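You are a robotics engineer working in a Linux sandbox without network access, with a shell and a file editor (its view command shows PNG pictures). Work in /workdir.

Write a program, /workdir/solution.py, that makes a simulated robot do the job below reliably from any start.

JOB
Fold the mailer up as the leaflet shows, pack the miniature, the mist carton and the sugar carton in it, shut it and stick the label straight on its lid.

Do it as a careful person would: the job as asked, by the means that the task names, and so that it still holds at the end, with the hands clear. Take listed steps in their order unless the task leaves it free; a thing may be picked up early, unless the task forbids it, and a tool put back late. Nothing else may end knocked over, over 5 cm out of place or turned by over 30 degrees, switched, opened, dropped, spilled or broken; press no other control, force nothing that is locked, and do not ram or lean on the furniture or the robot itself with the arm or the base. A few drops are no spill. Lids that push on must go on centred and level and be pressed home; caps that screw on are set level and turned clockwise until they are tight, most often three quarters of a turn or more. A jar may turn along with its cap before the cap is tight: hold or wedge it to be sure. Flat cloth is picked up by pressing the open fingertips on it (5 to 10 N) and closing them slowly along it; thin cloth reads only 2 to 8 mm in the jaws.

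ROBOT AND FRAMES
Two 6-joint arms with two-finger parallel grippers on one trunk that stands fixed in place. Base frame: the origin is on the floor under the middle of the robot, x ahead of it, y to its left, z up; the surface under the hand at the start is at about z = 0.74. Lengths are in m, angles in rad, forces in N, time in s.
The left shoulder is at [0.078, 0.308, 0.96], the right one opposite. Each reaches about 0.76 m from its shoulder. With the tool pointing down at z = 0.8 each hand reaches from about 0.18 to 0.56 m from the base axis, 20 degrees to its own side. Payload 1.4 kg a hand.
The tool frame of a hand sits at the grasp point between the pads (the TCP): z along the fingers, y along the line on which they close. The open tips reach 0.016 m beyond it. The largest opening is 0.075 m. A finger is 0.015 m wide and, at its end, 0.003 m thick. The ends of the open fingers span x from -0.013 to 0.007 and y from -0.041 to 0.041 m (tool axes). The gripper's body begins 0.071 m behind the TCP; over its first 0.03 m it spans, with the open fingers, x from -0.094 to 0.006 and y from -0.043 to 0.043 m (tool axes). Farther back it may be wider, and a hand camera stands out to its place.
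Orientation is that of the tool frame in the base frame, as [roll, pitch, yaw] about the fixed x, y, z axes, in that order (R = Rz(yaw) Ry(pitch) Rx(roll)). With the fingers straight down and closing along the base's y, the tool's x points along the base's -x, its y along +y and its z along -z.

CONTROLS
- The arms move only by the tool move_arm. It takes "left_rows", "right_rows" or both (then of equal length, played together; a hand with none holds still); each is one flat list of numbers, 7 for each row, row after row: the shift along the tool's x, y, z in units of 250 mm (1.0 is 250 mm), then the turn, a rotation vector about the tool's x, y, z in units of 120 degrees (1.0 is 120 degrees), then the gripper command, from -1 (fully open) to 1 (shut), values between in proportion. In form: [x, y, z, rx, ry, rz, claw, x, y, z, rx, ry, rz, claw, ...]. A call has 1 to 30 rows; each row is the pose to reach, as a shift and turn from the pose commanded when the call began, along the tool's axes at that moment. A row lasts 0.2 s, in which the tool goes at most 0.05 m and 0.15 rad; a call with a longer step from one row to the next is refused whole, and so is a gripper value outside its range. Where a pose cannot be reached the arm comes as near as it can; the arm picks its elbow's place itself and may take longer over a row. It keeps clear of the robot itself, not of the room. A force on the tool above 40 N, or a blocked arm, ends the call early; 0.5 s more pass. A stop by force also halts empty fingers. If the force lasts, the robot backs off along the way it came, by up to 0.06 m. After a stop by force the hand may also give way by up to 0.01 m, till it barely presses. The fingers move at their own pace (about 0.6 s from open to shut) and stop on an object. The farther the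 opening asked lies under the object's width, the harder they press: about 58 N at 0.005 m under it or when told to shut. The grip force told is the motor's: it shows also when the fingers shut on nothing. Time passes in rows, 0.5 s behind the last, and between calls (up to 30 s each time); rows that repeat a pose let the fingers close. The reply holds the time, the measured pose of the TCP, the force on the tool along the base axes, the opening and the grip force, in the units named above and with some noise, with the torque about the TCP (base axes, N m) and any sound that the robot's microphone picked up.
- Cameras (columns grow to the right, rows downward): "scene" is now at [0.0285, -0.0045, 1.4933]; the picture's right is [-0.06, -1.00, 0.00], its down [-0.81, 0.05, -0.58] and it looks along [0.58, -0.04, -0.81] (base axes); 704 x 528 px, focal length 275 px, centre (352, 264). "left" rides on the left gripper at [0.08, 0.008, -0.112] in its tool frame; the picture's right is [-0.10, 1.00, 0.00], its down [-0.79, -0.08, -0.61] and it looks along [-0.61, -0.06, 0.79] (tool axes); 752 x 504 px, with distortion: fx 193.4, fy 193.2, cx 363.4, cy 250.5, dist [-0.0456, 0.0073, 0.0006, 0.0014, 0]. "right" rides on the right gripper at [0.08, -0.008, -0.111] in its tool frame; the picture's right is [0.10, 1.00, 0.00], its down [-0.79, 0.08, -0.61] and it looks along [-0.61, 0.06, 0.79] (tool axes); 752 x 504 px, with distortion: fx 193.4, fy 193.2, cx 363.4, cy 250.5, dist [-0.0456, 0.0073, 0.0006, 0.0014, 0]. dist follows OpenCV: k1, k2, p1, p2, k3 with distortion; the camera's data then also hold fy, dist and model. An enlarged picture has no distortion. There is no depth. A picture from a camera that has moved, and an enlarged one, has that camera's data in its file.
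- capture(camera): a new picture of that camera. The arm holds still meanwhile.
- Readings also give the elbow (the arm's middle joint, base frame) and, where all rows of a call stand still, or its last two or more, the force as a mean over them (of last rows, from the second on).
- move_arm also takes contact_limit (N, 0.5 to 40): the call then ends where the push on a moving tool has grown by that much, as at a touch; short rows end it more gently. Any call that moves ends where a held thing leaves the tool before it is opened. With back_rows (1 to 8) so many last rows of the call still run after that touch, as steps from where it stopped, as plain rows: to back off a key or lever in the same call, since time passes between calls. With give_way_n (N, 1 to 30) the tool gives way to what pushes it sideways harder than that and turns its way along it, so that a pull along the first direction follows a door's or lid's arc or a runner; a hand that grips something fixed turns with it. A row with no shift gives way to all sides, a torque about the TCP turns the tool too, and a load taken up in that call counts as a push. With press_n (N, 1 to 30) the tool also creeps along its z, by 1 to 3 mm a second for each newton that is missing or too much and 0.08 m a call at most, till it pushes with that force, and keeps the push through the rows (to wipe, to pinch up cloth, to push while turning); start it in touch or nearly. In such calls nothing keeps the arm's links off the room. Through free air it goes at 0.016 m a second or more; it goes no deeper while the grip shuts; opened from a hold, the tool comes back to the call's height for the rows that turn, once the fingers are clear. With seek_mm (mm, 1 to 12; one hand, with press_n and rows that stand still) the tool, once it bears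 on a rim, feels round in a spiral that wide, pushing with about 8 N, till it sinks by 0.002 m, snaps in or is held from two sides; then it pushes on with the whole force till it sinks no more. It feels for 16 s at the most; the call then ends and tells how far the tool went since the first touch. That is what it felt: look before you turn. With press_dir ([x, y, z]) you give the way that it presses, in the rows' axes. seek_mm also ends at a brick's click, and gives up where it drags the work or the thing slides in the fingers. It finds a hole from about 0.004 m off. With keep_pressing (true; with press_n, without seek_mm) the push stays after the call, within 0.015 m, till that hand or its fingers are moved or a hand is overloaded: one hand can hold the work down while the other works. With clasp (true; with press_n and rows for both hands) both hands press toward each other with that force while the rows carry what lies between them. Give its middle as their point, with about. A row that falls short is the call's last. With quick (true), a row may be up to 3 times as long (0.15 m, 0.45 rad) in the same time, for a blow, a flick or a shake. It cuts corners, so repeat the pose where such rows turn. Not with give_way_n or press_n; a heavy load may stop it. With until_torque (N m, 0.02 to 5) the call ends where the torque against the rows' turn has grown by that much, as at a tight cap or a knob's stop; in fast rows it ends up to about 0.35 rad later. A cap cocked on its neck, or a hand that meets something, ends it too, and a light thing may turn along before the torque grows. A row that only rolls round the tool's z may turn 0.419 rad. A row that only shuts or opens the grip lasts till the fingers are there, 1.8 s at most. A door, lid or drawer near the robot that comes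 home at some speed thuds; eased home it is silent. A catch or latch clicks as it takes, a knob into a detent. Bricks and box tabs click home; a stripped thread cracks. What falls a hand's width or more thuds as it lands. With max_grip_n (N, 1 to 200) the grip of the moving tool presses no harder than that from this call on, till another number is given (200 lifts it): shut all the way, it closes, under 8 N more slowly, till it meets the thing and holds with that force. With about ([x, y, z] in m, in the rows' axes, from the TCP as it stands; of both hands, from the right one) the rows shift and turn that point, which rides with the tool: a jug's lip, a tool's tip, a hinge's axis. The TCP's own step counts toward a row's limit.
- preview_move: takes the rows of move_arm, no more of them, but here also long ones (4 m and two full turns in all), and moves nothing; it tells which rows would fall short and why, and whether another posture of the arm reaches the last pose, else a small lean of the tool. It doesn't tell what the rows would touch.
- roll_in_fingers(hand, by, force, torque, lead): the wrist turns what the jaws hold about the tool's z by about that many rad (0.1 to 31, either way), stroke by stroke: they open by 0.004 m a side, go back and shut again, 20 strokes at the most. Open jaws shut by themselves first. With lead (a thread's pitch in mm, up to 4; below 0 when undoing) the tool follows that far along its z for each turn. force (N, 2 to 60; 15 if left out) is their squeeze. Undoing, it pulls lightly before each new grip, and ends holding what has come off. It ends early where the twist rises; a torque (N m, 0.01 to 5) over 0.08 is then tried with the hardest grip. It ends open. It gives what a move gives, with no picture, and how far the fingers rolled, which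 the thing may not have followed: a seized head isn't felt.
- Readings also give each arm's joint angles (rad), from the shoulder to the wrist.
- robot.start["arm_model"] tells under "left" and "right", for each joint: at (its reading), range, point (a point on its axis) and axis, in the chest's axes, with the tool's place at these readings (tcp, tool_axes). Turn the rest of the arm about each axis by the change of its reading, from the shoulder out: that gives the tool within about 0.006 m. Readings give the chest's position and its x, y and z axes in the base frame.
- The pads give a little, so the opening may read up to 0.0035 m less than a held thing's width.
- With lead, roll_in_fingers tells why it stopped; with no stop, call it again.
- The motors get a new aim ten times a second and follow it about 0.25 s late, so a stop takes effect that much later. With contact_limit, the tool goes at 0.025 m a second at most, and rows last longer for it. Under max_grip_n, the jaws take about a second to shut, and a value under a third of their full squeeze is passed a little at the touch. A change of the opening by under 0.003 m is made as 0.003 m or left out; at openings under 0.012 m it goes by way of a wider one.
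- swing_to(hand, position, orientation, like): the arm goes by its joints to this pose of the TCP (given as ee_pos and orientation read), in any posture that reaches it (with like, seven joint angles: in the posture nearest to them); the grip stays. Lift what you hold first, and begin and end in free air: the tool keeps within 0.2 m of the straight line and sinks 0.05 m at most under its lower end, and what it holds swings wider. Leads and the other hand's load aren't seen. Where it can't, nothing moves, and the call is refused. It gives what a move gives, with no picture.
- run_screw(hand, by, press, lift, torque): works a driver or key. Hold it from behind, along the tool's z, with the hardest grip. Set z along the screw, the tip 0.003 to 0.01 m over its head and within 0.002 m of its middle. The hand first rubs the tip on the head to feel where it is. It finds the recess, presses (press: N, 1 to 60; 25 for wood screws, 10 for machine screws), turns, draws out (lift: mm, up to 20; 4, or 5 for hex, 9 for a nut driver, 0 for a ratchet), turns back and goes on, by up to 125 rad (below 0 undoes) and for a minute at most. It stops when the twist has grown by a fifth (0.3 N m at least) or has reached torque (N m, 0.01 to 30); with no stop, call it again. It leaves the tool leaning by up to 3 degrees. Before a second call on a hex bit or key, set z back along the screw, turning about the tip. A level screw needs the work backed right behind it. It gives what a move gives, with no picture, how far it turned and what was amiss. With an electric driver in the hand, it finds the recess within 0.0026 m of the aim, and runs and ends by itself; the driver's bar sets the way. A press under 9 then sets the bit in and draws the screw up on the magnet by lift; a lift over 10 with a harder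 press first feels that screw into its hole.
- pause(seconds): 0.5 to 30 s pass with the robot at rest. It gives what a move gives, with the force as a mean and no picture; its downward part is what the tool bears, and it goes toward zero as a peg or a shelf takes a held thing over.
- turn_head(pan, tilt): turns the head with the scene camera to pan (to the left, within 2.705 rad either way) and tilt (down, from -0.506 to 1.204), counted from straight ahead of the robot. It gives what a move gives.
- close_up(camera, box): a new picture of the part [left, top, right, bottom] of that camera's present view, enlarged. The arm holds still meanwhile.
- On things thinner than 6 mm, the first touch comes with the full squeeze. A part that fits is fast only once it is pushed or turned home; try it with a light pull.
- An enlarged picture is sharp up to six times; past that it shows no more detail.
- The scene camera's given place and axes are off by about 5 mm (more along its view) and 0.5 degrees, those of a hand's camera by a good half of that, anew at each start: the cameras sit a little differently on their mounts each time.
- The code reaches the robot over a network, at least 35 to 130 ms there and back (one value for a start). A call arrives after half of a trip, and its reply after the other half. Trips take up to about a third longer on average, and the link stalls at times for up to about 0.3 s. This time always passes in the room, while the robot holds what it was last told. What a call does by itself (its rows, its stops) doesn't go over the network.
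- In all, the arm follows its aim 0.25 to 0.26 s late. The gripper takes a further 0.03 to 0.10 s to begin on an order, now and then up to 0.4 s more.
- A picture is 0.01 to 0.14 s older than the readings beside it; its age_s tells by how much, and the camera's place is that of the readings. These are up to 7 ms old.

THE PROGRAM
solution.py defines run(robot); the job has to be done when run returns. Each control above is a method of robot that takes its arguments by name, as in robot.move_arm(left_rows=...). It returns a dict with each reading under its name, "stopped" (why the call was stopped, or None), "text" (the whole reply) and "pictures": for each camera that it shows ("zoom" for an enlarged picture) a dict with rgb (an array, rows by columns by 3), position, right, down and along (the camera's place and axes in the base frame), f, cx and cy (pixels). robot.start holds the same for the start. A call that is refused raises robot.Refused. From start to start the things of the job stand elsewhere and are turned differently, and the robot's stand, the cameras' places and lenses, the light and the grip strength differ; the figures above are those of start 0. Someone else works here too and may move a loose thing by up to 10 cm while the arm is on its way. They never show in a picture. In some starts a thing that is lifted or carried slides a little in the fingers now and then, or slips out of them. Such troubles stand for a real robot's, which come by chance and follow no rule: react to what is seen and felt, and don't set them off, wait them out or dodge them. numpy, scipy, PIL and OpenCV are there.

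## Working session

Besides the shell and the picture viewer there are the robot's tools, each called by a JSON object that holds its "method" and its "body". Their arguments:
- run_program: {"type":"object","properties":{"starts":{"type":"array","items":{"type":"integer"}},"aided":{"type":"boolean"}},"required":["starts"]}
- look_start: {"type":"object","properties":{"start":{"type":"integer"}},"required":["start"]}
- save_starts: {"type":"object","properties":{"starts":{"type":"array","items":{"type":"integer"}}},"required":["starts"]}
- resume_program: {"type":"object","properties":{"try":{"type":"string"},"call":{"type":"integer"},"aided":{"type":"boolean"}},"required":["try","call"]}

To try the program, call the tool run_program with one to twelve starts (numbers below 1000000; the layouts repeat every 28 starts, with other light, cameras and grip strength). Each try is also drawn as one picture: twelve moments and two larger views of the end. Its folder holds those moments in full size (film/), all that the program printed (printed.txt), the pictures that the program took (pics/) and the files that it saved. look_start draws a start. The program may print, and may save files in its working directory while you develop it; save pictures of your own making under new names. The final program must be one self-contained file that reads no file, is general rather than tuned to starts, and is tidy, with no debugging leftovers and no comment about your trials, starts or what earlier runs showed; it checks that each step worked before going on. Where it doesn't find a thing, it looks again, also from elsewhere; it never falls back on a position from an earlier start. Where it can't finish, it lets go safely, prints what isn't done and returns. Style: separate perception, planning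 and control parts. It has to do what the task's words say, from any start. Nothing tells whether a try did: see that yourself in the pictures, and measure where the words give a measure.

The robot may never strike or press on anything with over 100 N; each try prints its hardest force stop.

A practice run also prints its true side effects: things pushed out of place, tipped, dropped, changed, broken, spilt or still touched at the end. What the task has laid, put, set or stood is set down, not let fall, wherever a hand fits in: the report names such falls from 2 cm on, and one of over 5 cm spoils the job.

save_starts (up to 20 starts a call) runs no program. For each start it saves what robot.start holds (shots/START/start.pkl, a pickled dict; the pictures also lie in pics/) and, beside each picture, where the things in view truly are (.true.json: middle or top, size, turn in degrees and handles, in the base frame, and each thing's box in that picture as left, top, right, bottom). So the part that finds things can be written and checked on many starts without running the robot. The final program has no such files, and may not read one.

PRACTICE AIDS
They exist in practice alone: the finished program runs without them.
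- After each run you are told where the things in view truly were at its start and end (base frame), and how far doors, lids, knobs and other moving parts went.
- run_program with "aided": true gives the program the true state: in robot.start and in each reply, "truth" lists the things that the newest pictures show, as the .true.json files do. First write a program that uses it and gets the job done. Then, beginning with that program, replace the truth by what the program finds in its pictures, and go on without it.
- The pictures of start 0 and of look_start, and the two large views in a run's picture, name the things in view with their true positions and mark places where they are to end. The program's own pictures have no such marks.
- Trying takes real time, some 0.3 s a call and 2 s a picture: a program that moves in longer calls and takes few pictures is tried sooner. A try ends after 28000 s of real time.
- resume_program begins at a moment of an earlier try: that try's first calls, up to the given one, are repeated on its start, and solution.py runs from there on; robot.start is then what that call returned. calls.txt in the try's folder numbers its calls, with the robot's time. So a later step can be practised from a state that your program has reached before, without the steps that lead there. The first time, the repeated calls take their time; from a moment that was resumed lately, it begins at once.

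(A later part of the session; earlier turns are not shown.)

View /workdir/pics/m.png

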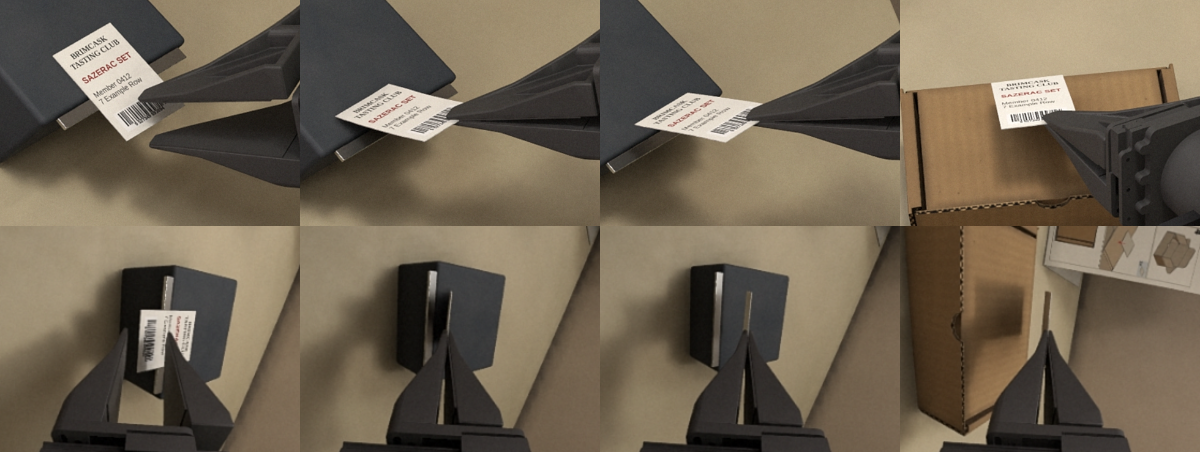

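```bash
cd /workdir && ls dev src && wc -l src/*
```

```text
dev:
all.py
base.py
chk.py
clicks.py
close1.py
dbg.py
dry.py
e1.py
e10.py
e11.py
e12.py
e13.py
e14.py
e2.py
e3.py
e4.py
e5.py
e6.py
e7.py
e8.py
e9.py
ed.py
f1.py
f2.py
f3.py
f4.py
f5.py
f6.py
f7.py
final.py
g1.py
g2.py
g3.py
g4.py
g5.py
geom.py
h1.py
h2.py
h3.py
h4.py
h5.py
k1.py
k2.py
kin.py
light.py
mk.sh
mont.py
o.sh
off.py
p13.py
pt.py
scan.py
see.py
show.sh
spheres.pkl

src:
00_head.py
05_model.py
10_see.py
12_things.py
14_mailer.py
20_poses.py
22_plan.py
30_rig.py
32_hand.py
40_fold.py
42_cartons.py
60_job.py
   233 src/00_head.py
   166 src/05_model.py
   153 src/10_see.py
    97 src/12_things.py
   133 src/14_mailer.py
   220 src/20_poses.py
   246 src/22_plan.py
   214 src/30_rig.py
   148 src/32_hand.py
   362 src/40_fold.py
   156 src/42_cartons.py
   330 src/60_job.py
  2458 total
```

```bash
cd /workdir && cat dev/dry.py dev/mk.sh dev/all.py dev/final.py; ls -d */ ; ls tries 2>/dev/null | tail -20
```

```text
exec(open('/workdir/dev/off.py').read())
class Fake:
    Refused=Exception
    def __init__(s):
        s.F={h:parked(ArmModel(h)).frame for h in HANDS}; s.w={h:OPEN for h in HANDS}; s.t=0; s.block=0; s.clamped=False; s.start=s.rep(); s.click=False
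    def rep(s,text=''):
        r={'t':s.t,'stopped':None,'text':text}
        for h in HANDS:
            r[h+'_ee_pos']=s.F[h].p; r[h+'_orientation']=Rotation.from_matrix(s.F[h].R).as_euler('xyz'); r[h+'_gripper_width']=s.w[h]; r[h+'_contact_force']=[0,0,0]
        return r
    def preview_move(s,**k): return {'text':''}
    def pause(s,seconds): s.t+=seconds; return s.rep()
    def move_arm(s,**k):
        for h in HANDS:
            if h+'_rows' in k:
                r=np.reshape(k[h+'_rows'],(-1,7)); n=len(r); r=r[-1]; s.F[h]=s.F[h]@Frame(r[:3]*.25,rotv(r[3:6]*np.radians(120))); w=(1-r[6])*OPEN/2
                if h=='left' and s.block:
                    if w<s.block: w=s.block; s.clamped=True
                    elif s.clamped: s.block=0; s.clamped=False
                s.w[h]=w
        s.t+=0.2*n+0.65
        return s.rep('heard: click' if any(abs(w-0.032)<1e-4 for w in s.w.values()) and np.random.rand()<0.7 else '')
class Dry(Dev):
    verbose=False
    def keep(s): pass
    def trace(s,*a): pass
    def note(s,t,*h):
        if t and not h and not t.startswith(("take","felt")) and (not t.startswith('places') or s.step==0): print('  ',s.step,t)
    def observe(s,d=(),**e): s.box=s.box.folded(**e); s.recognised=True
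    def locate_label(s): pass
    def back_angle(s): return s.box.angles['back']
    def lies_flat(s,p): return np.random.rand()<0.3
    def label_offset(s,e): return Frame()
    def locate(s,n): return s.cartons[n]
    def locate_from_hand(s,n): s.rig.robot.r.block=s.cartons[n].size[1]; return s.cartons[n]
    def begin(s,k): s.step=k; s.t0=time.process_time()
    def end(s,k):
        if time.process_time()-s.t0>8: print('  slow',k,round(time.process_time()-s.t0))
def drag_carton(job,name,real=drag_carton):
    c=job.cartons[name]; s=choose_drag(job.obstacles('left',without=name),c)[1]; real(job,name); job.cartons[name]=Block(Frame(s)@c.frame,c.size); print('drag',name,s)
Hand.lag=np.zeros(3)
lies_in=lid_is_down=lambda *a:True
label_offset=lambda *a:Frame()
Rig.settle=lambda *a,**k:None
def dry(run):
    n=min(int(f.split('state')[-1][:-4]) for f in glob.glob(f'/workdir/runs/{run}/state*.pkl')); s=job(run,n); j=Dry(Fake())
    for k in ('tint','label','table','box','cartons','tilt','skew'): setattr(j,k,getattr(s,k))
    for h in HANDS: j.rig.arms[h].model.x=s.models[h].x; j.rig.arms[h].restart(j.rig.arms[h].command)
    print('START',run,j.tilt,j.skew); t=time.process_time()
    try: j.work()
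    except Trouble as e: print('END',e)
    print('sim',round(j.rig.reply['t']),'calls',j.rig.robot.n,'cpu',round(time.process_time()-t))
if __name__=='__main__':
    for i in sys.argv[1:]: dry(i)
#!/bin/bash
# usage: mk.sh main.py [state.pkl ...]
cd /workdir; cat src/*.py dev/dbg.py $1 > solution.py; shift
if [ -n "$1" ]; then python3 -c "
import sys
print('\nSTATES =', repr([open(f,'rb').read() for f in sys.argv[1:]]))" "$@" >> solution.py; fi
python3 -m py_compile solution.py

def run(robot):
    Dev(robot).main()
"""Builds the final solution.py from src."""
import ast, glob, re, sys, collections
lines = [l for f in sorted(glob.glob('/workdir/src/*.py')) for l in open(f)]
text = ''.join(l for l in lines if not ('# DEV' in l or '.note(' in l or '.keep(' in l))
tree = ast.parse(text)
used = collections.Counter([n.id for n in ast.walk(tree) if isinstance(n, ast.Name) and isinstance(n.ctx, ast.Load)] + [n.attr for n in ast.walk(tree) if isinstance(n, ast.Attribute) and isinstance(n.ctx, ast.Load)])
for n in ast.walk(tree):
    names = []
    if isinstance(n, (ast.FunctionDef, ast.ClassDef)): names = [n.name]
    elif isinstance(n, (ast.Import, ast.ImportFrom)): names = [a.asname or a.name for a in n.names]
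    elif isinstance(n, ast.Name) and isinstance(n.ctx, ast.Store): names = [n.id]
    elif isinstance(n, ast.Attribute) and isinstance(n.ctx, ast.Store): names = [n.attr]
    for name in names:
        if not used[name] and not name.startswith('_') and name != 'run': print('unused', name, n.lineno)
for fn in [n for n in ast.walk(tree) if isinstance(n, ast.FunctionDef)]:
    loads = {n.id for n in ast.walk(fn) if isinstance(n, ast.Name) and isinstance(n.ctx, ast.Load)}
    stores = {n.id for n in ast.walk(fn) if isinstance(n, ast.Name) and isinstance(n.ctx, ast.Store)} | {a.arg for a in fn.args.args}
    odd = [s for s in stores - loads if s not in ('_', 'self')]
    if odd: print('unused local', fn.name, odd)
open(sys.argv[1] if len(sys.argv) > 1 else '/workdir/solution.py', 'w').write(text)
print(len(text.splitlines()), 'lines; longest', max(map(len, text.splitlines())))
__pycache__/
dev/
pics/
runs/
shots/
src/
start0/
```

```bash
cd /workdir && (timeout 550 python3 dev/dry.py 083_start151 083_start156 083_start144 > /tmp/d1.txt 2>&1 &  timeout 550 python3 dev/dry.py 076_start17 076_start33 083_start154 > /tmp/d2.txt 2>&1; wait); cut -c1-220 /tmp/d1.txt /tmp/d2.txt
```

```text
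START 083_start151 40 22
   0 places 390,-60,-80:0.0 403,-60,-90:0.0 403,-60,-90:0.0 403,-60,-90:0.0 403,-60,-90:0.0 403,-60,-90:0.7 403,100,-90:0.0 403,100,-90:0.0 403,100,-90:0.0 403,100,-90:0.0 365,40,-90:0.1 365,40,-90:0.1 415,-20,-90:0.0 41
   0 aside mist carton [0.275 0.355 0.74 ] 150
   0 slid 21/33 to [ 0.37  -0.134] -28
   0 slid 15/15 to [ 0.39 -0.12] -80
   1 slid 8/8 to [ 0.403 -0.06 ] -90
   5 aside sugar carton [0.395 0.37  0.74 ] -150
   6 drawn 11/11 to [0.403 0.1  ] -90
   10 drawn 7/7 to [0.365 0.04 ] -90
   12 drawn 7/7 to [ 0.415 -0.02 ] -90
   14 label (array([0., 0., 0.]), np.float64(0.0))
sim 1025 calls 832 cpu 13
START 083_start156 40 22
   0 places 403,-60,-90:0.3 403,-60,-90:0.0 403,-60,-90:0.0 403,-60,-80:0.0 403,-60,-80:0.0 403,-60,-80:0.4 428,80,-90:0.0 403,-20,-90:0.0 403,-20,-90:0.0 403,-20,-90:0.0 403,-20,-90:0.0 403,-20,-90:0.4 403,-20,-90:0.0 4
   0 aside miniature [0.275 0.28  0.74 ] 90
   0 aside sugar carton [0.425 0.43  0.74 ] 180
   0 slid 11/11 to [ 0.403 -0.06 ] -90
   3 slid 6/6 to [ 0.403 -0.06 ] -80
   6 drawn 12/12 to [0.428 0.08 ] -90
   7 drawn 9/9 to [ 0.403 -0.02 ] -90
   14 label (array([0., 0., 0.]), np.float64(0.0))
sim 950 calls 788 cpu 10
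START 083_start144 40 22
   0 places 428,-40,-90:0.0 428,-40,-90:0.0 428,-40,-90:0.0 428,-40,-90:0.3 428,-40,-90:0.0 428,-40,-90:0.5 390,20,-90:0.0 390,20,-90:0.0 390,20,-90:0.0 390,20,-90:0.0 390,20,-90:0.0 390,20,-90:0.1 390,20,-90:0.0 403,20,
   0 aside mist carton [0.59  0.205 0.74 ] 60
   0 slid 5/5 to [ 0.428 -0.04 ] -90
   5 aside miniature [0.455 0.385 0.74 ] 180
   6 drawn 7/7 to [0.39 0.02] -90
   13 drawn 6/6 to [0.403 0.02 ] -80
   14 label (array([0., 0., 0.]), np.float64(0.0))
sim 945 calls 798 cpu 10
START 076_start17 40 22
   0 places 365,-80,-90:0.1 415,-100,-90:0.0 415,-100,-90:0.0 390,-100,-80:0.0 390,-100,-80:0.0 390,-100,-80:0.7 415,60,-90:0.0 415,60,-90:0.0 415,60,-90:0.0 415,60,-90:0.0 365,-0,-90:0.2 365,-0,-90:0.1 403,-20,-90:0.0 4
   0 aside miniature [0.425 0.355 0.74 ] 90
   0 slid 8/8 to [ 0.365 -0.08 ] -90
   1 slid 6/6 to [ 0.415 -0.1  ] -90
   3 slid 7/7 to [ 0.39 -0.1 ] -80
   5 aside mist carton [0.275 0.28  0.74 ] -150
   6 drawn 13/13 to [0.415 0.06 ] -90
drag sugar carton [0.04 0.   0.  ]
   10 drawn 7/7 to [ 0.365 -0.   ] -90
   12 drawn 6/6 to [ 0.403 -0.02 ] -90
   14 label (array([0., 0., 0.]), np.float64(0.0))
sim 1088 calls 880 cpu 13
START 076_start33 40 22
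   0 places 403,-40,-90:0.0 403,-40,-90:0.0 403,-40,-90:0.0 403,-40,-90:0.0 403,-40,-90:0.0 403,-40,-90:0.7 415,100,-90:0.0 415,100,-90:0.0 415,100,-90:0.0 415,100,-90:0.0 390,-0,-90:0.0 390,-0,-90:0.0 415,-20,-90:0.1 41
   0 slid 5/5 to [ 0.403 -0.04 ] -90
   5 aside miniature [0.305 0.265 0.74 ] -120
   6 drawn 11/11 to [0.415 0.1  ] -90
   why [0.2308 0.5133 0.9961] q [-0.78  0.16  1.57  1.41  1.57 -0.78] room 0.09 things 0.295 table 0.355 other 0.617 z 0.254 plat 0.143
   why [0.5731 0.1975 0.782 ] q [0.2  1.   1.11 0.84 1.81 1.83] room 0.23 things 0.009 table 0.040 other 0.555 z 0.041 plat 0.355
packing the mist carton: the left hand finds no free way
   10 drawn 9/9 to [ 0.39 -0.  ] -90
   12 drawn 5/5 to [ 0.415 -0.02 ] -90
   14 label (array([0., 0., 0.]), np.float64(0.0))
sim 849 calls 704 cpu 10
START 083_start154 40 22
   0 places 403,-40,-90:0.0 403,-40,-90:0.0 403,-40,-90:0.0 403,-40,-90:0.0 415,-80,-90:0.0 415,-80,-90:0.0 390,-0,-90:0.0 390,-0,-90:0.0 390,-0,-90:0.0 390,-0,-90:0.0 390,-0,-90:0.0 390,-0,-90:0.0 415,-40,-90:0.0 415,-4
   0 aside mist carton [0.575 0.265 0.74 ] -90
   0 slid 6/6 to [ 0.403 -0.04 ] -90
   4 slid 6/6 to [ 0.415 -0.08 ] -90
   5 aside sugar carton [0.47  0.355 0.74 ] 90
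   6 drawn 8/8 to [ 0.39 -0.  ] -90
   12 drawn 6/6 to [ 0.415 -0.04 ] -90
   14 label (array([0., 0., 0.]), np.float64(0.0))
sim 920 calls 758 cpu 10
```

```bash
cd /workdir && cat src/60_job.py src/42_cartons.py
```

```text
# ----------------------------------------------------------------------------------------------
# The job
# ----------------------------------------------------------------------------------------------

class Step:
    """A part of the job: its motions, the crease angles (least, usual, most) that it has to leave, and the creases it locks square."""

    def __init__(self, name, motions, folds, locks=()):
        self.name, self.motions, self.folds, self.locks = name, motions, folds, dict.fromkeys(locks, 90)
        self.usual = {**self.locks, **{panel: usual for panel, (_, usual, _) in folds.items()}}

    def do(self, job):
        self.motions(*job.hands)
        job.box = job.box.folded(**self.usual)

    def done(self, job):
        job.observe(self.folds)
        done = job.recognised and all(least <= job.box.angles[panel] <= most for panel, (least, _, most) in self.folds.items())
        if done:
            job.box = job.box.folded(**self.locks)
        return done


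class Packing(Step):
    def __init__(self, carton):
        super().__init__('packing the ' + carton, lambda left, right: [lay_in(left, CARTONS[carton], lean, 3) for lean in (0, 38)], {})
        self.carton = carton

    def do(self, job):
        cargo = take_carton(job, self.carton)
        lay_in(job.hands[0], cargo.size, cargo.lean, 3 + sum(1000 * CARTONS[other][2] for other in job.packed))
        job.laid = self.carton

    def done(self, job):
        """Glare can hide a carton's colour, so one that was laid in also counts if it is nowhere on the table."""
        if lies_in(job.observe(), job.box, self.carton) or (job.laid == self.carton and not job.seek(self.carton)):
            job.packed.append(self.carton)
            job.cartons.pop(self.carton, None)
        job.laid = None
        job.stand_back()
        return self.carton in job.packed


class Shutting(Step):
    def done(self, job):
        expected = job.box
        if lid_is_down(job.observe(**self.usual), job.box):
            return True
        job.box = expected
        job.observe(['lid', 'flap'], lid=0, flap=65, wingL=100, wingR=100)
        return False


class Labelling(Step):
    def do(self, job):
        if not job.held:
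            take_label(job)
        self.motions(*job.hands)

    def done(self, job):
        offset = label_offset(job.observe(), job.box.frame @ Frame(mm(0, 0, 69)))
        job.note(f'label {offset and (offset.p.round(4), offset.yaw)}')
        return offset is not None and abs(offset.yaw) < 10


def by_right(motions):
    return lambda left, right: motions(right, left)


EAR, SQUARE = (72, 92, 112), (75, 90, 105)
STEPS = [
    Step('the left back ear', fold_back_ear, {'back earL': EAR}),
    Step('the front wall', fold_front_wall, {'front': (70, 86, 105), 'front earL': (-30, 18, 140)}),
    Step('the left front ear', fold_front_ear, {'front earL': EAR}),
    Step('the right back ear', by_right(fold_back_ear), {'back earR': EAR}),
    Step('the right front ear', by_right(fold_front_ear), {'front earR': EAR}),
    Step('the back and left walls', fold_first_side, {'outerL': SQUARE, 'lid': (-60, -25, 20)},
         ['front', 'back', 'front earL', 'back earL', 'topL', 'innerL']),
    Step('the right wall', by_right(fold_second_side), {'outerR': SQUARE}, ['front earR', 'back earR', 'topR', 'innerR']),
    *map(Packing, CARTONS),
    Step('the left wing', fold_wing, {'wingL': (85, 100, 125)}),
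    Step('the right wing', by_right(fold_wing), {'wingR': (85, 100, 125)}),
    Step('the tuck flap', by_right(fold_flap), {'flap': (38, 55, 110)}),
    Shutting('shutting the lid', by_right(shut_lid), {}, ['lid', 'flap', 'wingL', 'wingR']),
    Labelling('the label', by_right(lay_label), {})]

# From where a hand's camera looks at the blank: place (ahead, outward, up), lean to the side, lean ahead, roll.
STATIONS = [((0, 80, 160), 0, 0, 0), ((30, 60, 130), 10, 0, -70), ((40, 130, 120), 40, 10, -20), ((-40, 140, 110), 45, 30, 50),
            ((-40, 30, 130), 5, 30, 0), ((-20, -20, 130), 20, 10, 70), ((20, -30, 130), 0, 5, 100), ((-20, 110, 120), -15, -10, 40),
            ((-50, 90, 110), 0, 0, -80)]
# From where it searches the table: ahead, outward (m), lean ahead.
LOOKOUTS = [(0.33, 0.4, 10), (0.42, 0.25, 25), (0.32, 0.17, 0), (0.42, 0.05, 25)]


class Job:
    """What is known of the things on the table, and the way through the steps."""

    def __init__(self, robot):
        self.rig = Rig(robot)
        self.hands = [Hand(self, hand) for hand in HANDS]
        self.box = self.table = self.label = self.tint = self.laid = None
        self.recognised = False
        self.tilt = self.skew = 0.
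        self.cartons, self.held, self.packed = {}, {}, []

    @property
    def models(self):
        return {hand: arm.model for hand, arm in self.rig.arms.items()}

    def obstacles(self, hand, without=None, carrying=True):
        points = [self.box.points] + [carton.points for name, carton in self.cartons.items() if name != without]
        other = np.vstack(self.rig.arms[HANDS[hand == 'left']].parts)
        cargo = self.held[hand].points if carrying and hand in self.held else np.zeros((0, 3))
        return Obstacles(self.models[hand], self.table, np.vstack(points), other, cargo)

    def look(self, point, size):
        view = self.rig.look(point, size)
        view.balance(self.tint)
        return view

    def evidence(self, size):
        arms = [part for arm in self.rig.arms.values() for part in arm.parts]
        return Evidence(self.look(self.box.frame(mm(0, 50, 40)), size), self.table, arms)

    def observe(self, doubts=(), **expected):
        """Look where the mailer is and how it is folded, farther round if it is not as expected; gives the picture."""
        self.box = self.box.folded(**expected)
        for again in (True, True, False):
            evidence = self.evidence(0.46)
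            seen = see_mailer(evidence, self.box, doubts)
            mismatch = evidence.mismatch(seen)
            if again and mismatch > 0.1:
                self.box = search_mailer(self.evidence(0.8), self.box)
            elif again and np.linalg.norm(seen.frame.p - self.box.frame.p) > 0.025:
                self.box = Mailer(seen.frame, self.box.angles)
            else:
                self.box, self.recognised = seen, mismatch < 0.15
                return evidence.view

    def back_angle(self):
        """How far the back wall is up, told by the lid on it, which is either straight or bent back."""
        evidence, known = self.evidence(0.46), {'front': 90, 'flap': 0, 'lid': -25 if self.box.angles['lid'] < -12 else 0}
        seen = max((fit_mailer(evidence, self.box.folded(back=angle, **known), ['back'], 16) for angle in (0, 40, 90)), key=evidence.score)
        self.note(f"back {seen.angles['back']:.0f}")
        if abs(seen.angles['back'] - self.box.angles['back']) > 8:
            self.box = seen
        return seen.angles['back']

    def lies_flat(self, panel):
        """Whether the picture clearly shows a panel lying that should stand upright."""
        evidence = self.evidence(0.46)
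        return evidence.score(self.box.folded(**{panel: 0})) > evidence.score(self.box.folded(**{panel: 85})) + 1000

    def label_offset(self, expected):
        """How the held label lies in the frame, counted from the mailer's, where it should be."""
        offset = label_offset(self.look(self.box.frame(expected.p), 0.25), self.box.frame @ expected)
        self.note(f'held label {offset and (offset.p.round(4), offset.yaw)}')
        if offset is None and find_label(self.look(self.label.p, 0.22)):
            self.held.clear()
            raise Trouble('the label has stayed on its feeder')
        return offset

    def survey(self):
        """Find the blank, the label, the table and the cartons, and fit the arms to what their cameras see."""
        rig = self.rig
        rig.move(0.2, **{hand: [parked(model)] for hand, model in self.models.items()})
        rig.take(rig.robot.turn_head(pan=0., tilt=1.1))
        blank, score = search_blank(rig.look())
        if score < 0.3:
            raise Trouble('the blank is not in sight')
        view = rig.look(blank(mm(0, 60, 0)), 0.46)
        blank = fit_blank(view, blank)[0]
        rig.eye_error = fit_camera(view, view.frame, blank, (3, 2), spread=(.005, .01))[0] @ view.frame.inverse()
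        self.box = Mailer(blank)
        view = rig.look(vec(0.45, 0, TABLE), 1.05)
        self.tint = table_tint(view)
        view.balance(self.tint)
        self.locate_label()
        self.table = find_table(view, blank, feeder_under(self.label))
        self.observe()
        for hand in self.hands:
            self.calibrate(hand.within(Frame()))
        for name in CARTONS:
            self.locate(name)
            self.stand_back()
        self.tilt, self.skew = max(product((40, 33, 26), (22, 11, 0)), key=lambda way: min(
            0.5, *(ease(self.models['right'], aim, self.label, None) for aim in label_stroke(*way))))

    def calibrate(self, hand):
        arm, s, blank = hand.arm, SIDE[hand.name], self.box.frame
        middle = vec(np.clip(blank.p[0], 0.35, 0.40), s * np.clip(s * blank.p[1], -0.04, 0.10), TABLE)
        sights = []
        for place, side, ahead, roll in STATIONS:
            aim = Aim(Frame(middle + mm(*place) * [1, s, 1], rx(-s * side) @ ry(-ahead) @ rz(-s * roll) @ DOWN), OPEN)
            if self.obstacles(hand.name).clearance(aim) < 0.02:
                continue
            hand.reach(aim)
            view, mount = self.rig.hand_view(hand.name)
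            edges = sight_blank(view, blank, len(sights) < 2)
            if edges:
                sights.append((arm.true_q, mount, edges))
                arm.refit(sights)
        hand.park()
        self.note(f'calibrated {hand.name} {[round(float(np.median(np.abs(e.misfit(arm.model.camera(q, m))))), 1) for q, m, e in sights]}')
        if len(sights) < 4:
            raise Trouble(f'the {hand.name} camera does not see the blank')

    def look_from_hand(self):
        view = self.rig.hand_view('left')[0]
        view.balance(table_tint(view))
        return view

    def search(self, spots):
        """Pictures of these spots (middle, size) from the head; then, against glare, of the table from the left hand."""
        for middle, size in spots:
            yield self.look(middle, size)
        for x, y, ahead in LOOKOUTS:
            aim = Aim(Frame([x, y, TABLE + 0.17], ry(-ahead) @ DOWN), OPEN)
            if self.obstacles('left').clearance(aim) > 0.02:
                self.hands[0].within(Frame()).reach(aim)
                yield self.look_from_hand()

    def seek(self, name):
        """A carton on the table, where it was last seen or else anywhere; or None."""
        def allowed(point):
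            in_box = self.box.stands_open and Block(self.box.frame, mm(186, 110, 68)).distance(point) < 0
            return self.table.inside(point) > 0 and self.table.clearance(point) > 0 and not in_box

        last = [(self.cartons[name].frame.p, 0.26)] if name in self.cartons else []
        for view in self.search(last + [(vec(0.45, y, TABLE), 0.55) for y in (0.28, 0.4, 0., -0.3)]):
            carton = find_carton(view, name, allowed)
            if carton and view.shows(view.project(carton.corners)).all():
                return carton
        return None

    def locate(self, name):
        carton = self.seek(name)
        if carton is None:
            raise Trouble(f'the {name} is not in sight')
        self.cartons[name] = carton
        return carton

    def locate_label(self):
        """Find the label on its feeder."""
        for middle, size in ((vec(0.45, 0, TABLE), 1.05), (vec(0.4, -0.35, TABLE), 0.55), (vec(0.4, 0.35, TABLE), 0.55)):
            label = find_label(self.look(middle, size))
            if label:
                self.label = find_label(self.look(label.p, 0.22)) or label
                return
        raise Trouble('the label is not in sight')

    def locate_from_hand(self, name):
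        return find_carton(self.look_from_hand(), name, lambda point: np.linalg.norm(point - self.cartons[name].frame.p) < 0.15)

    def stand_back(self):
        for hand in self.hands:
            hand.park()

    def let_go(self):
        """Take both hands off the mailer, and put back a carton that is in the jaws."""
        self.rig.brace, cargo = None, self.held.get('left')
        if cargo and self.hands[0].holds(1000 * cargo.size[1]):
            put_down(self, cargo.source.frame)
        self.held.pop('left', None)
        self.rig.move(0.06, **{name: [arm.aim.eased] for name, arm in self.rig.arms.items()})
        for hand in (hand.within(Frame()) for hand in self.hands if hand.name not in self.held):
            obstacles = self.obstacles(hand.name)
            loose = hand.aim.opened(1000 * min(OPEN, max(hand.aim.width, hand.arm.width + 0.014)))
            if obstacles.clearance(loose) < 0.015:
                hand.go(loose, speed=0.06, max_grip_n=200)
                hand.go(*obstacles.raised(loose, unit(UP - loose.frame.R[:, 2]), loose.tips[2] - TABLE + 0.05), speed=0.06)
        self.observe()
        self.stand_back()

    def make_room(self, demands, reluctance):
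        """Bring the mailer to a place that suits the next step, with no carton in the way."""
        for moves in range(10):
            places = plan_places(self.box.frame, demands, reluctance + 0.5 * moves)
            self.note('places ' + ' '.join(f'{p.p[0]*1000:.0f},{p.p[1]*1000:.0f},{p.yaw:.0f}:{d.cost(Frame([p.p],[p.R]))[0]:.1f}' for p, d in zip(places, demands)) if len(demands) == len(STEPS) and moves == 0 else None)
            stays = np.allclose(places[0].p, self.box.frame.p) and np.allclose(places[0].R, self.box.frame.R)
            path = slide_path(self.box, places[0], self.table)
            now = np.vstack([*path(Mailer(Frame(), self.box.angles).points[::2]), places[0](demands[0].footprint)])
            later = np.vstack([now, *(place(step.footprint) for place, step in zip(places, demands))])
            for name in sorted(self.cartons, key=lambda name: np.linalg.norm(self.cartons[name].frame.p - shoulder('left'))):
                if self.cartons[name].distance(now).min() < 0.015 and (stays or within_reach(self.obstacles('left', name), self.cartons[name])):
                    put_aside(self, name, later)
            if stays:
                return
            try:
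                (move_by_wall if self.box.stands_open else slide)(self, places[0])
                self.stand_back()
                self.observe()
            except Trouble as trouble:
                print(f'moving the mailer: {trouble}')
                self.let_go()
        raise Trouble('the mailer cannot be brought to its place')

    def work(self):
        shapes = [Mailer(Frame())]
        for step in STEPS:
            shapes.append(shapes[-1].folded(**step.usual))
        demands = [Rehearsal(self, step, shape).demands for step, shape in zip(STEPS, shapes)]
        for k, step in enumerate(STEPS):
            if k < self.first: continue  # DEV
            for attempt in range(ATTEMPTS):
                self.begin(k)  # DEV
                try:
                    self.make_room(demands[k:], 0.3 if attempt else 1.)
                    step.do(self)
                    self.stand_back()
                except Trouble as trouble:
                    print(f'{step.name}: {trouble}')
                    self.let_go()
                if step.done(self):
                    break
                if not self.recognised:
                    raise Trouble(f'the mailer is out of shape at the step "{step.name}"')
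            else:
                raise Trouble(f'the step "{step.name}" does not succeed')


def run(robot):
    job = Job(robot)
    try:
        job.survey()
        job.work()
    except Trouble as trouble:
        print(f'The job is not finished: {trouble}.')


# ----------------------------------------------------------------------------------------------
# Control: the cartons and the label
# ----------------------------------------------------------------------------------------------

CARTON_GRIP = 6.   # N
CARRY_HEIGHT = 45.


class Cargo(Block):
    """A carton in the jaws, in the tool's frame: which it is, how it lay and with what lean it was taken."""

    def __init__(self, name, source, lean):
        super().__init__(round_carton(source.size, lean, 0).frame.inverse(), source.size)
        self.name, self.source, self.lean = name, source, lean


def drag_carton(job, name):
    """Draw a carton with the fingertips to where the hand can take it."""
    carton, hand = job.cartons[name], job.hands[0].within(Frame())
    drag = choose_drag(job.obstacles('left', without=name), carton)
    if drag is None:
        raise Trouble(f'the {name} lies out of reach')
    touch, shift = drag
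    hand.reach(touch.shifted(0.025 * UP))
    hand.go(touch, touch.pushing(-3 * UP), speed=0.04)
    hand.go(touch.shifted(shift).pushing(unit(shift) - 3 * UP), speed=0.03)
    hand.lift_off()


def take_carton(job, name):
    """Pick a carton up with the left hand. Where its camera and the head's disagree, the head looks again and then decides."""
    hand, doubted = job.hands[0], None
    for _ in range(6):
        hand.park()
        carton = job.locate(name)
        grasp = choose_grasp(job.obstacles('left', without=name), carton)
        if grasp is None:
            drag_carton(job, name)
            continue
        frame, lean = grasp
        size, room, width = carton.size, jaw_room(carton.size), 1000 * carton.size[1]
        hand.within(frame).reach(round_carton(size, lean, room, 35))
        seen = job.locate_from_hand(name)
        job.note(f'take {name} lean {lean} ' + ('unseen' if seen is None else str(np.round(frame.inverse()(seen.frame.p) * 1000))))
        if seen is None or np.linalg.norm(seen.frame.p - frame.p) > 0.02:
            if doubted is None or np.linalg.norm(doubted - frame.p) > 0.008:
                doubted = frame.p
                continue
            seen = carton
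        taker = hand.within(Frame(seen.frame.p, rz(frame.yaw + wrap(seen.frame.yaw - frame.yaw, 180))))
        taker.go(round_carton(size, lean, room, 18), speed=0.08)
        taker.settle()
        taker.go(round_carton(size, lean, room), speed=0.06)
        taker.go(round_carton(size, lean, width + 4), *[round_carton(size, lean, width - 16)] * 3, speed=0.06, max_grip_n=CARTON_GRIP)
        if hand.holds(width):
            taker.go(round_carton(size, lean, width - 16, CARRY_HEIGHT - 10), speed=0.08)
        if hand.holds(width):
            job.held['left'] = Cargo(name, Block(taker.frame, size), lean)
            del job.cartons[name]
            return job.held['left']
        taker.go(taker.aim.opened(room), round_carton(size, lean, room, 35), speed=0.08)
    raise Trouble(f'the {name} cannot be picked up')


def set_down(hand, size, lean, base, room):
    """Lower the held carton onto what lies under it, and let go."""
    width = 1000 * size[1]
    hand.settle()
    if not hand.holds(width):
        raise Trouble('the carton has slipped out of the fingers')
    hand.go(round_carton(size, lean, width - 16, base + 3), speed=0.05)
    hand.go(round_carton(size, lean, room, base + 3), speed=0.05)
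    hand.go(round_carton(size, lean, room, base + 4), max_grip_n=200)
    hand.job.held.clear()


def put_down(job, frame):
    hand, cargo = job.hands[0].within(frame), job.held['left']
    hand.reach(round_carton(cargo.size, cargo.lean, 1000 * cargo.size[1] - 16, CARRY_HEIGHT - 10))
    set_down(hand, cargo.size, cargo.lean, 0, jaw_room(cargo.size))
    job.cartons[cargo.name] = Block(frame, cargo.size)
    hand.go(round_carton(cargo.size, cargo.lean, jaw_room(cargo.size), 35))
    hand.park()
    job.note(f'aside {cargo.name} {frame.p.round(3)} {frame.yaw:.0f}')


def put_aside(job, name, busy):
    cargo = take_carton(job, name)
    busy = np.vstack([busy, *(other.points for other in job.cartons.values())])
    spot = free_spot(job.obstacles('left', carrying=False), cargo.source, cargo.lean, busy)
    if spot is None:
        raise Trouble(f'there is no room for the {name}')
    put_down(job, spot)


def lay_in(hand, size, lean, base):
    """Carry the held carton over the left wall and lay it in the middle, at that height (mm)."""
    width = 1000 * size[1]
    over = round_carton(size, lean, width - 16, 82)
    hand.reach(round_carton(size, lean, width - 16, CARRY_HEIGHT).shifted(mm(185, -12, 0)))
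    hand.go(over.shifted(mm(170, -12, 0)), over.shifted(mm(60, -6, 0)), over.shifted(mm(0, 2, 0)), speed=0.15)
    hand.job.note('over', hand)
    set_down(hand, size, lean, base, width + 6)
    hand.job.note('open', hand)
    out = round_carton(size, lean, width + 6, 85)
    hand.go(out, speed=0.08)
    hand.go(out.shifted(mm(60, -10, 0)), out.shifted(mm(150, -30, 20)), speed=0.15)


LABEL_OUT = 54.5   # how far the held label stands out from the fingertips, mm
LABEL_TWIST = 2.3  # how far it looks turned in the jaws when it will lie straight, degrees


def label_stroke(tilt, skew):
    """In the label's frame: down before its free end, under it, up, shut and off the feeder."""
    return [at_label(y, z, tilt, width, skew) for y, z, width in (
        (-40, 20, 30), (-37, -8.4, 30), (-26, -8.4, 30), (-24.5, 0, 20), (-20.3, 7, 8), (-20.3, 7, 0), (-20.3, 7, 0), (-20.3, 40, 0), (-25, 70, 0))]


def take_label(job):
    job.locate_label()
    job.table.feeder = feeder_under(job.label)
    hand, stroke = job.hands[1].within(job.label), label_stroke(job.tilt, job.skew)
    hand.reach(stroke[0].shifted(0.025 * UP))
    hand.go(*stroke[:2], speed=0.1)
    hand.settle()
    hand.go(*stroke[2:-1], speed=0.03, max_grip_n=200)
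    hand.go(stroke[-1], speed=0.05)
    job.held['right'] = Block(Frame(vec(0, 0, TIP)), mm(66, 4, LABEL_OUT))


def lay_label(hand, helper):
    """Touch the lid with the label's far end, lay it down from there, hold it with the other hand and press it all over."""
    def laying(angle, width=0., back=0.):
        return at_label(34 - LABEL_OUT * cos(angle) - back, 69.5 + LABEL_OUT * sin(angle), 62, width, hand.job.skew).carried(straighten)

    straighten = Frame()
    hand.hover(laying(28).shifted(0.03 * UP))
    offset = hand.job.label_offset(Frame(mm(0, 34, 99.5), rx(-28)) @ Frame(mm(0, -33, 0)))
    if offset and (abs(offset.yaw - LABEL_TWIST) > 2 or abs(offset.p[0]) > 0.008):
        straighten = Frame(offset.p * (1, 0, 0), rz(offset.yaw - LABEL_TWIST)).inverse()
    hand.go(laying(28).shifted(0.012 * UP), speed=0.05)
    hand.settle()
    hand.go(*map(laying, (28, 20, 12, 7)), speed=0.03)
    hand.job.held.clear()
    helper.reach(on_shut_lid(60, 22, 40))
    helper.go(on_shut_lid(0, 22, 15))
    helper.go(on_shut_lid(0, 22), on_shut_lid(0, 22, 0, 4), speed=0.04)
    hand.go(laying(7, 10), laying(6, 10, 25), speed=0.03)
    hand.go(laying(6, 10, 25).shifted(mm(60, 0, 50)))
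    hand.park()
    dab = (14, 0), (5, 0), (0, 0), (0, 4), (0, 4), (4, 0), (14, 0)
    helper.go(*(on_shut_lid(x, y, *touch) for y, x in product((22, 0, -22), (0, 15, -15)) for touch in dab), speed=0.06)
    helper.lift_off()
```

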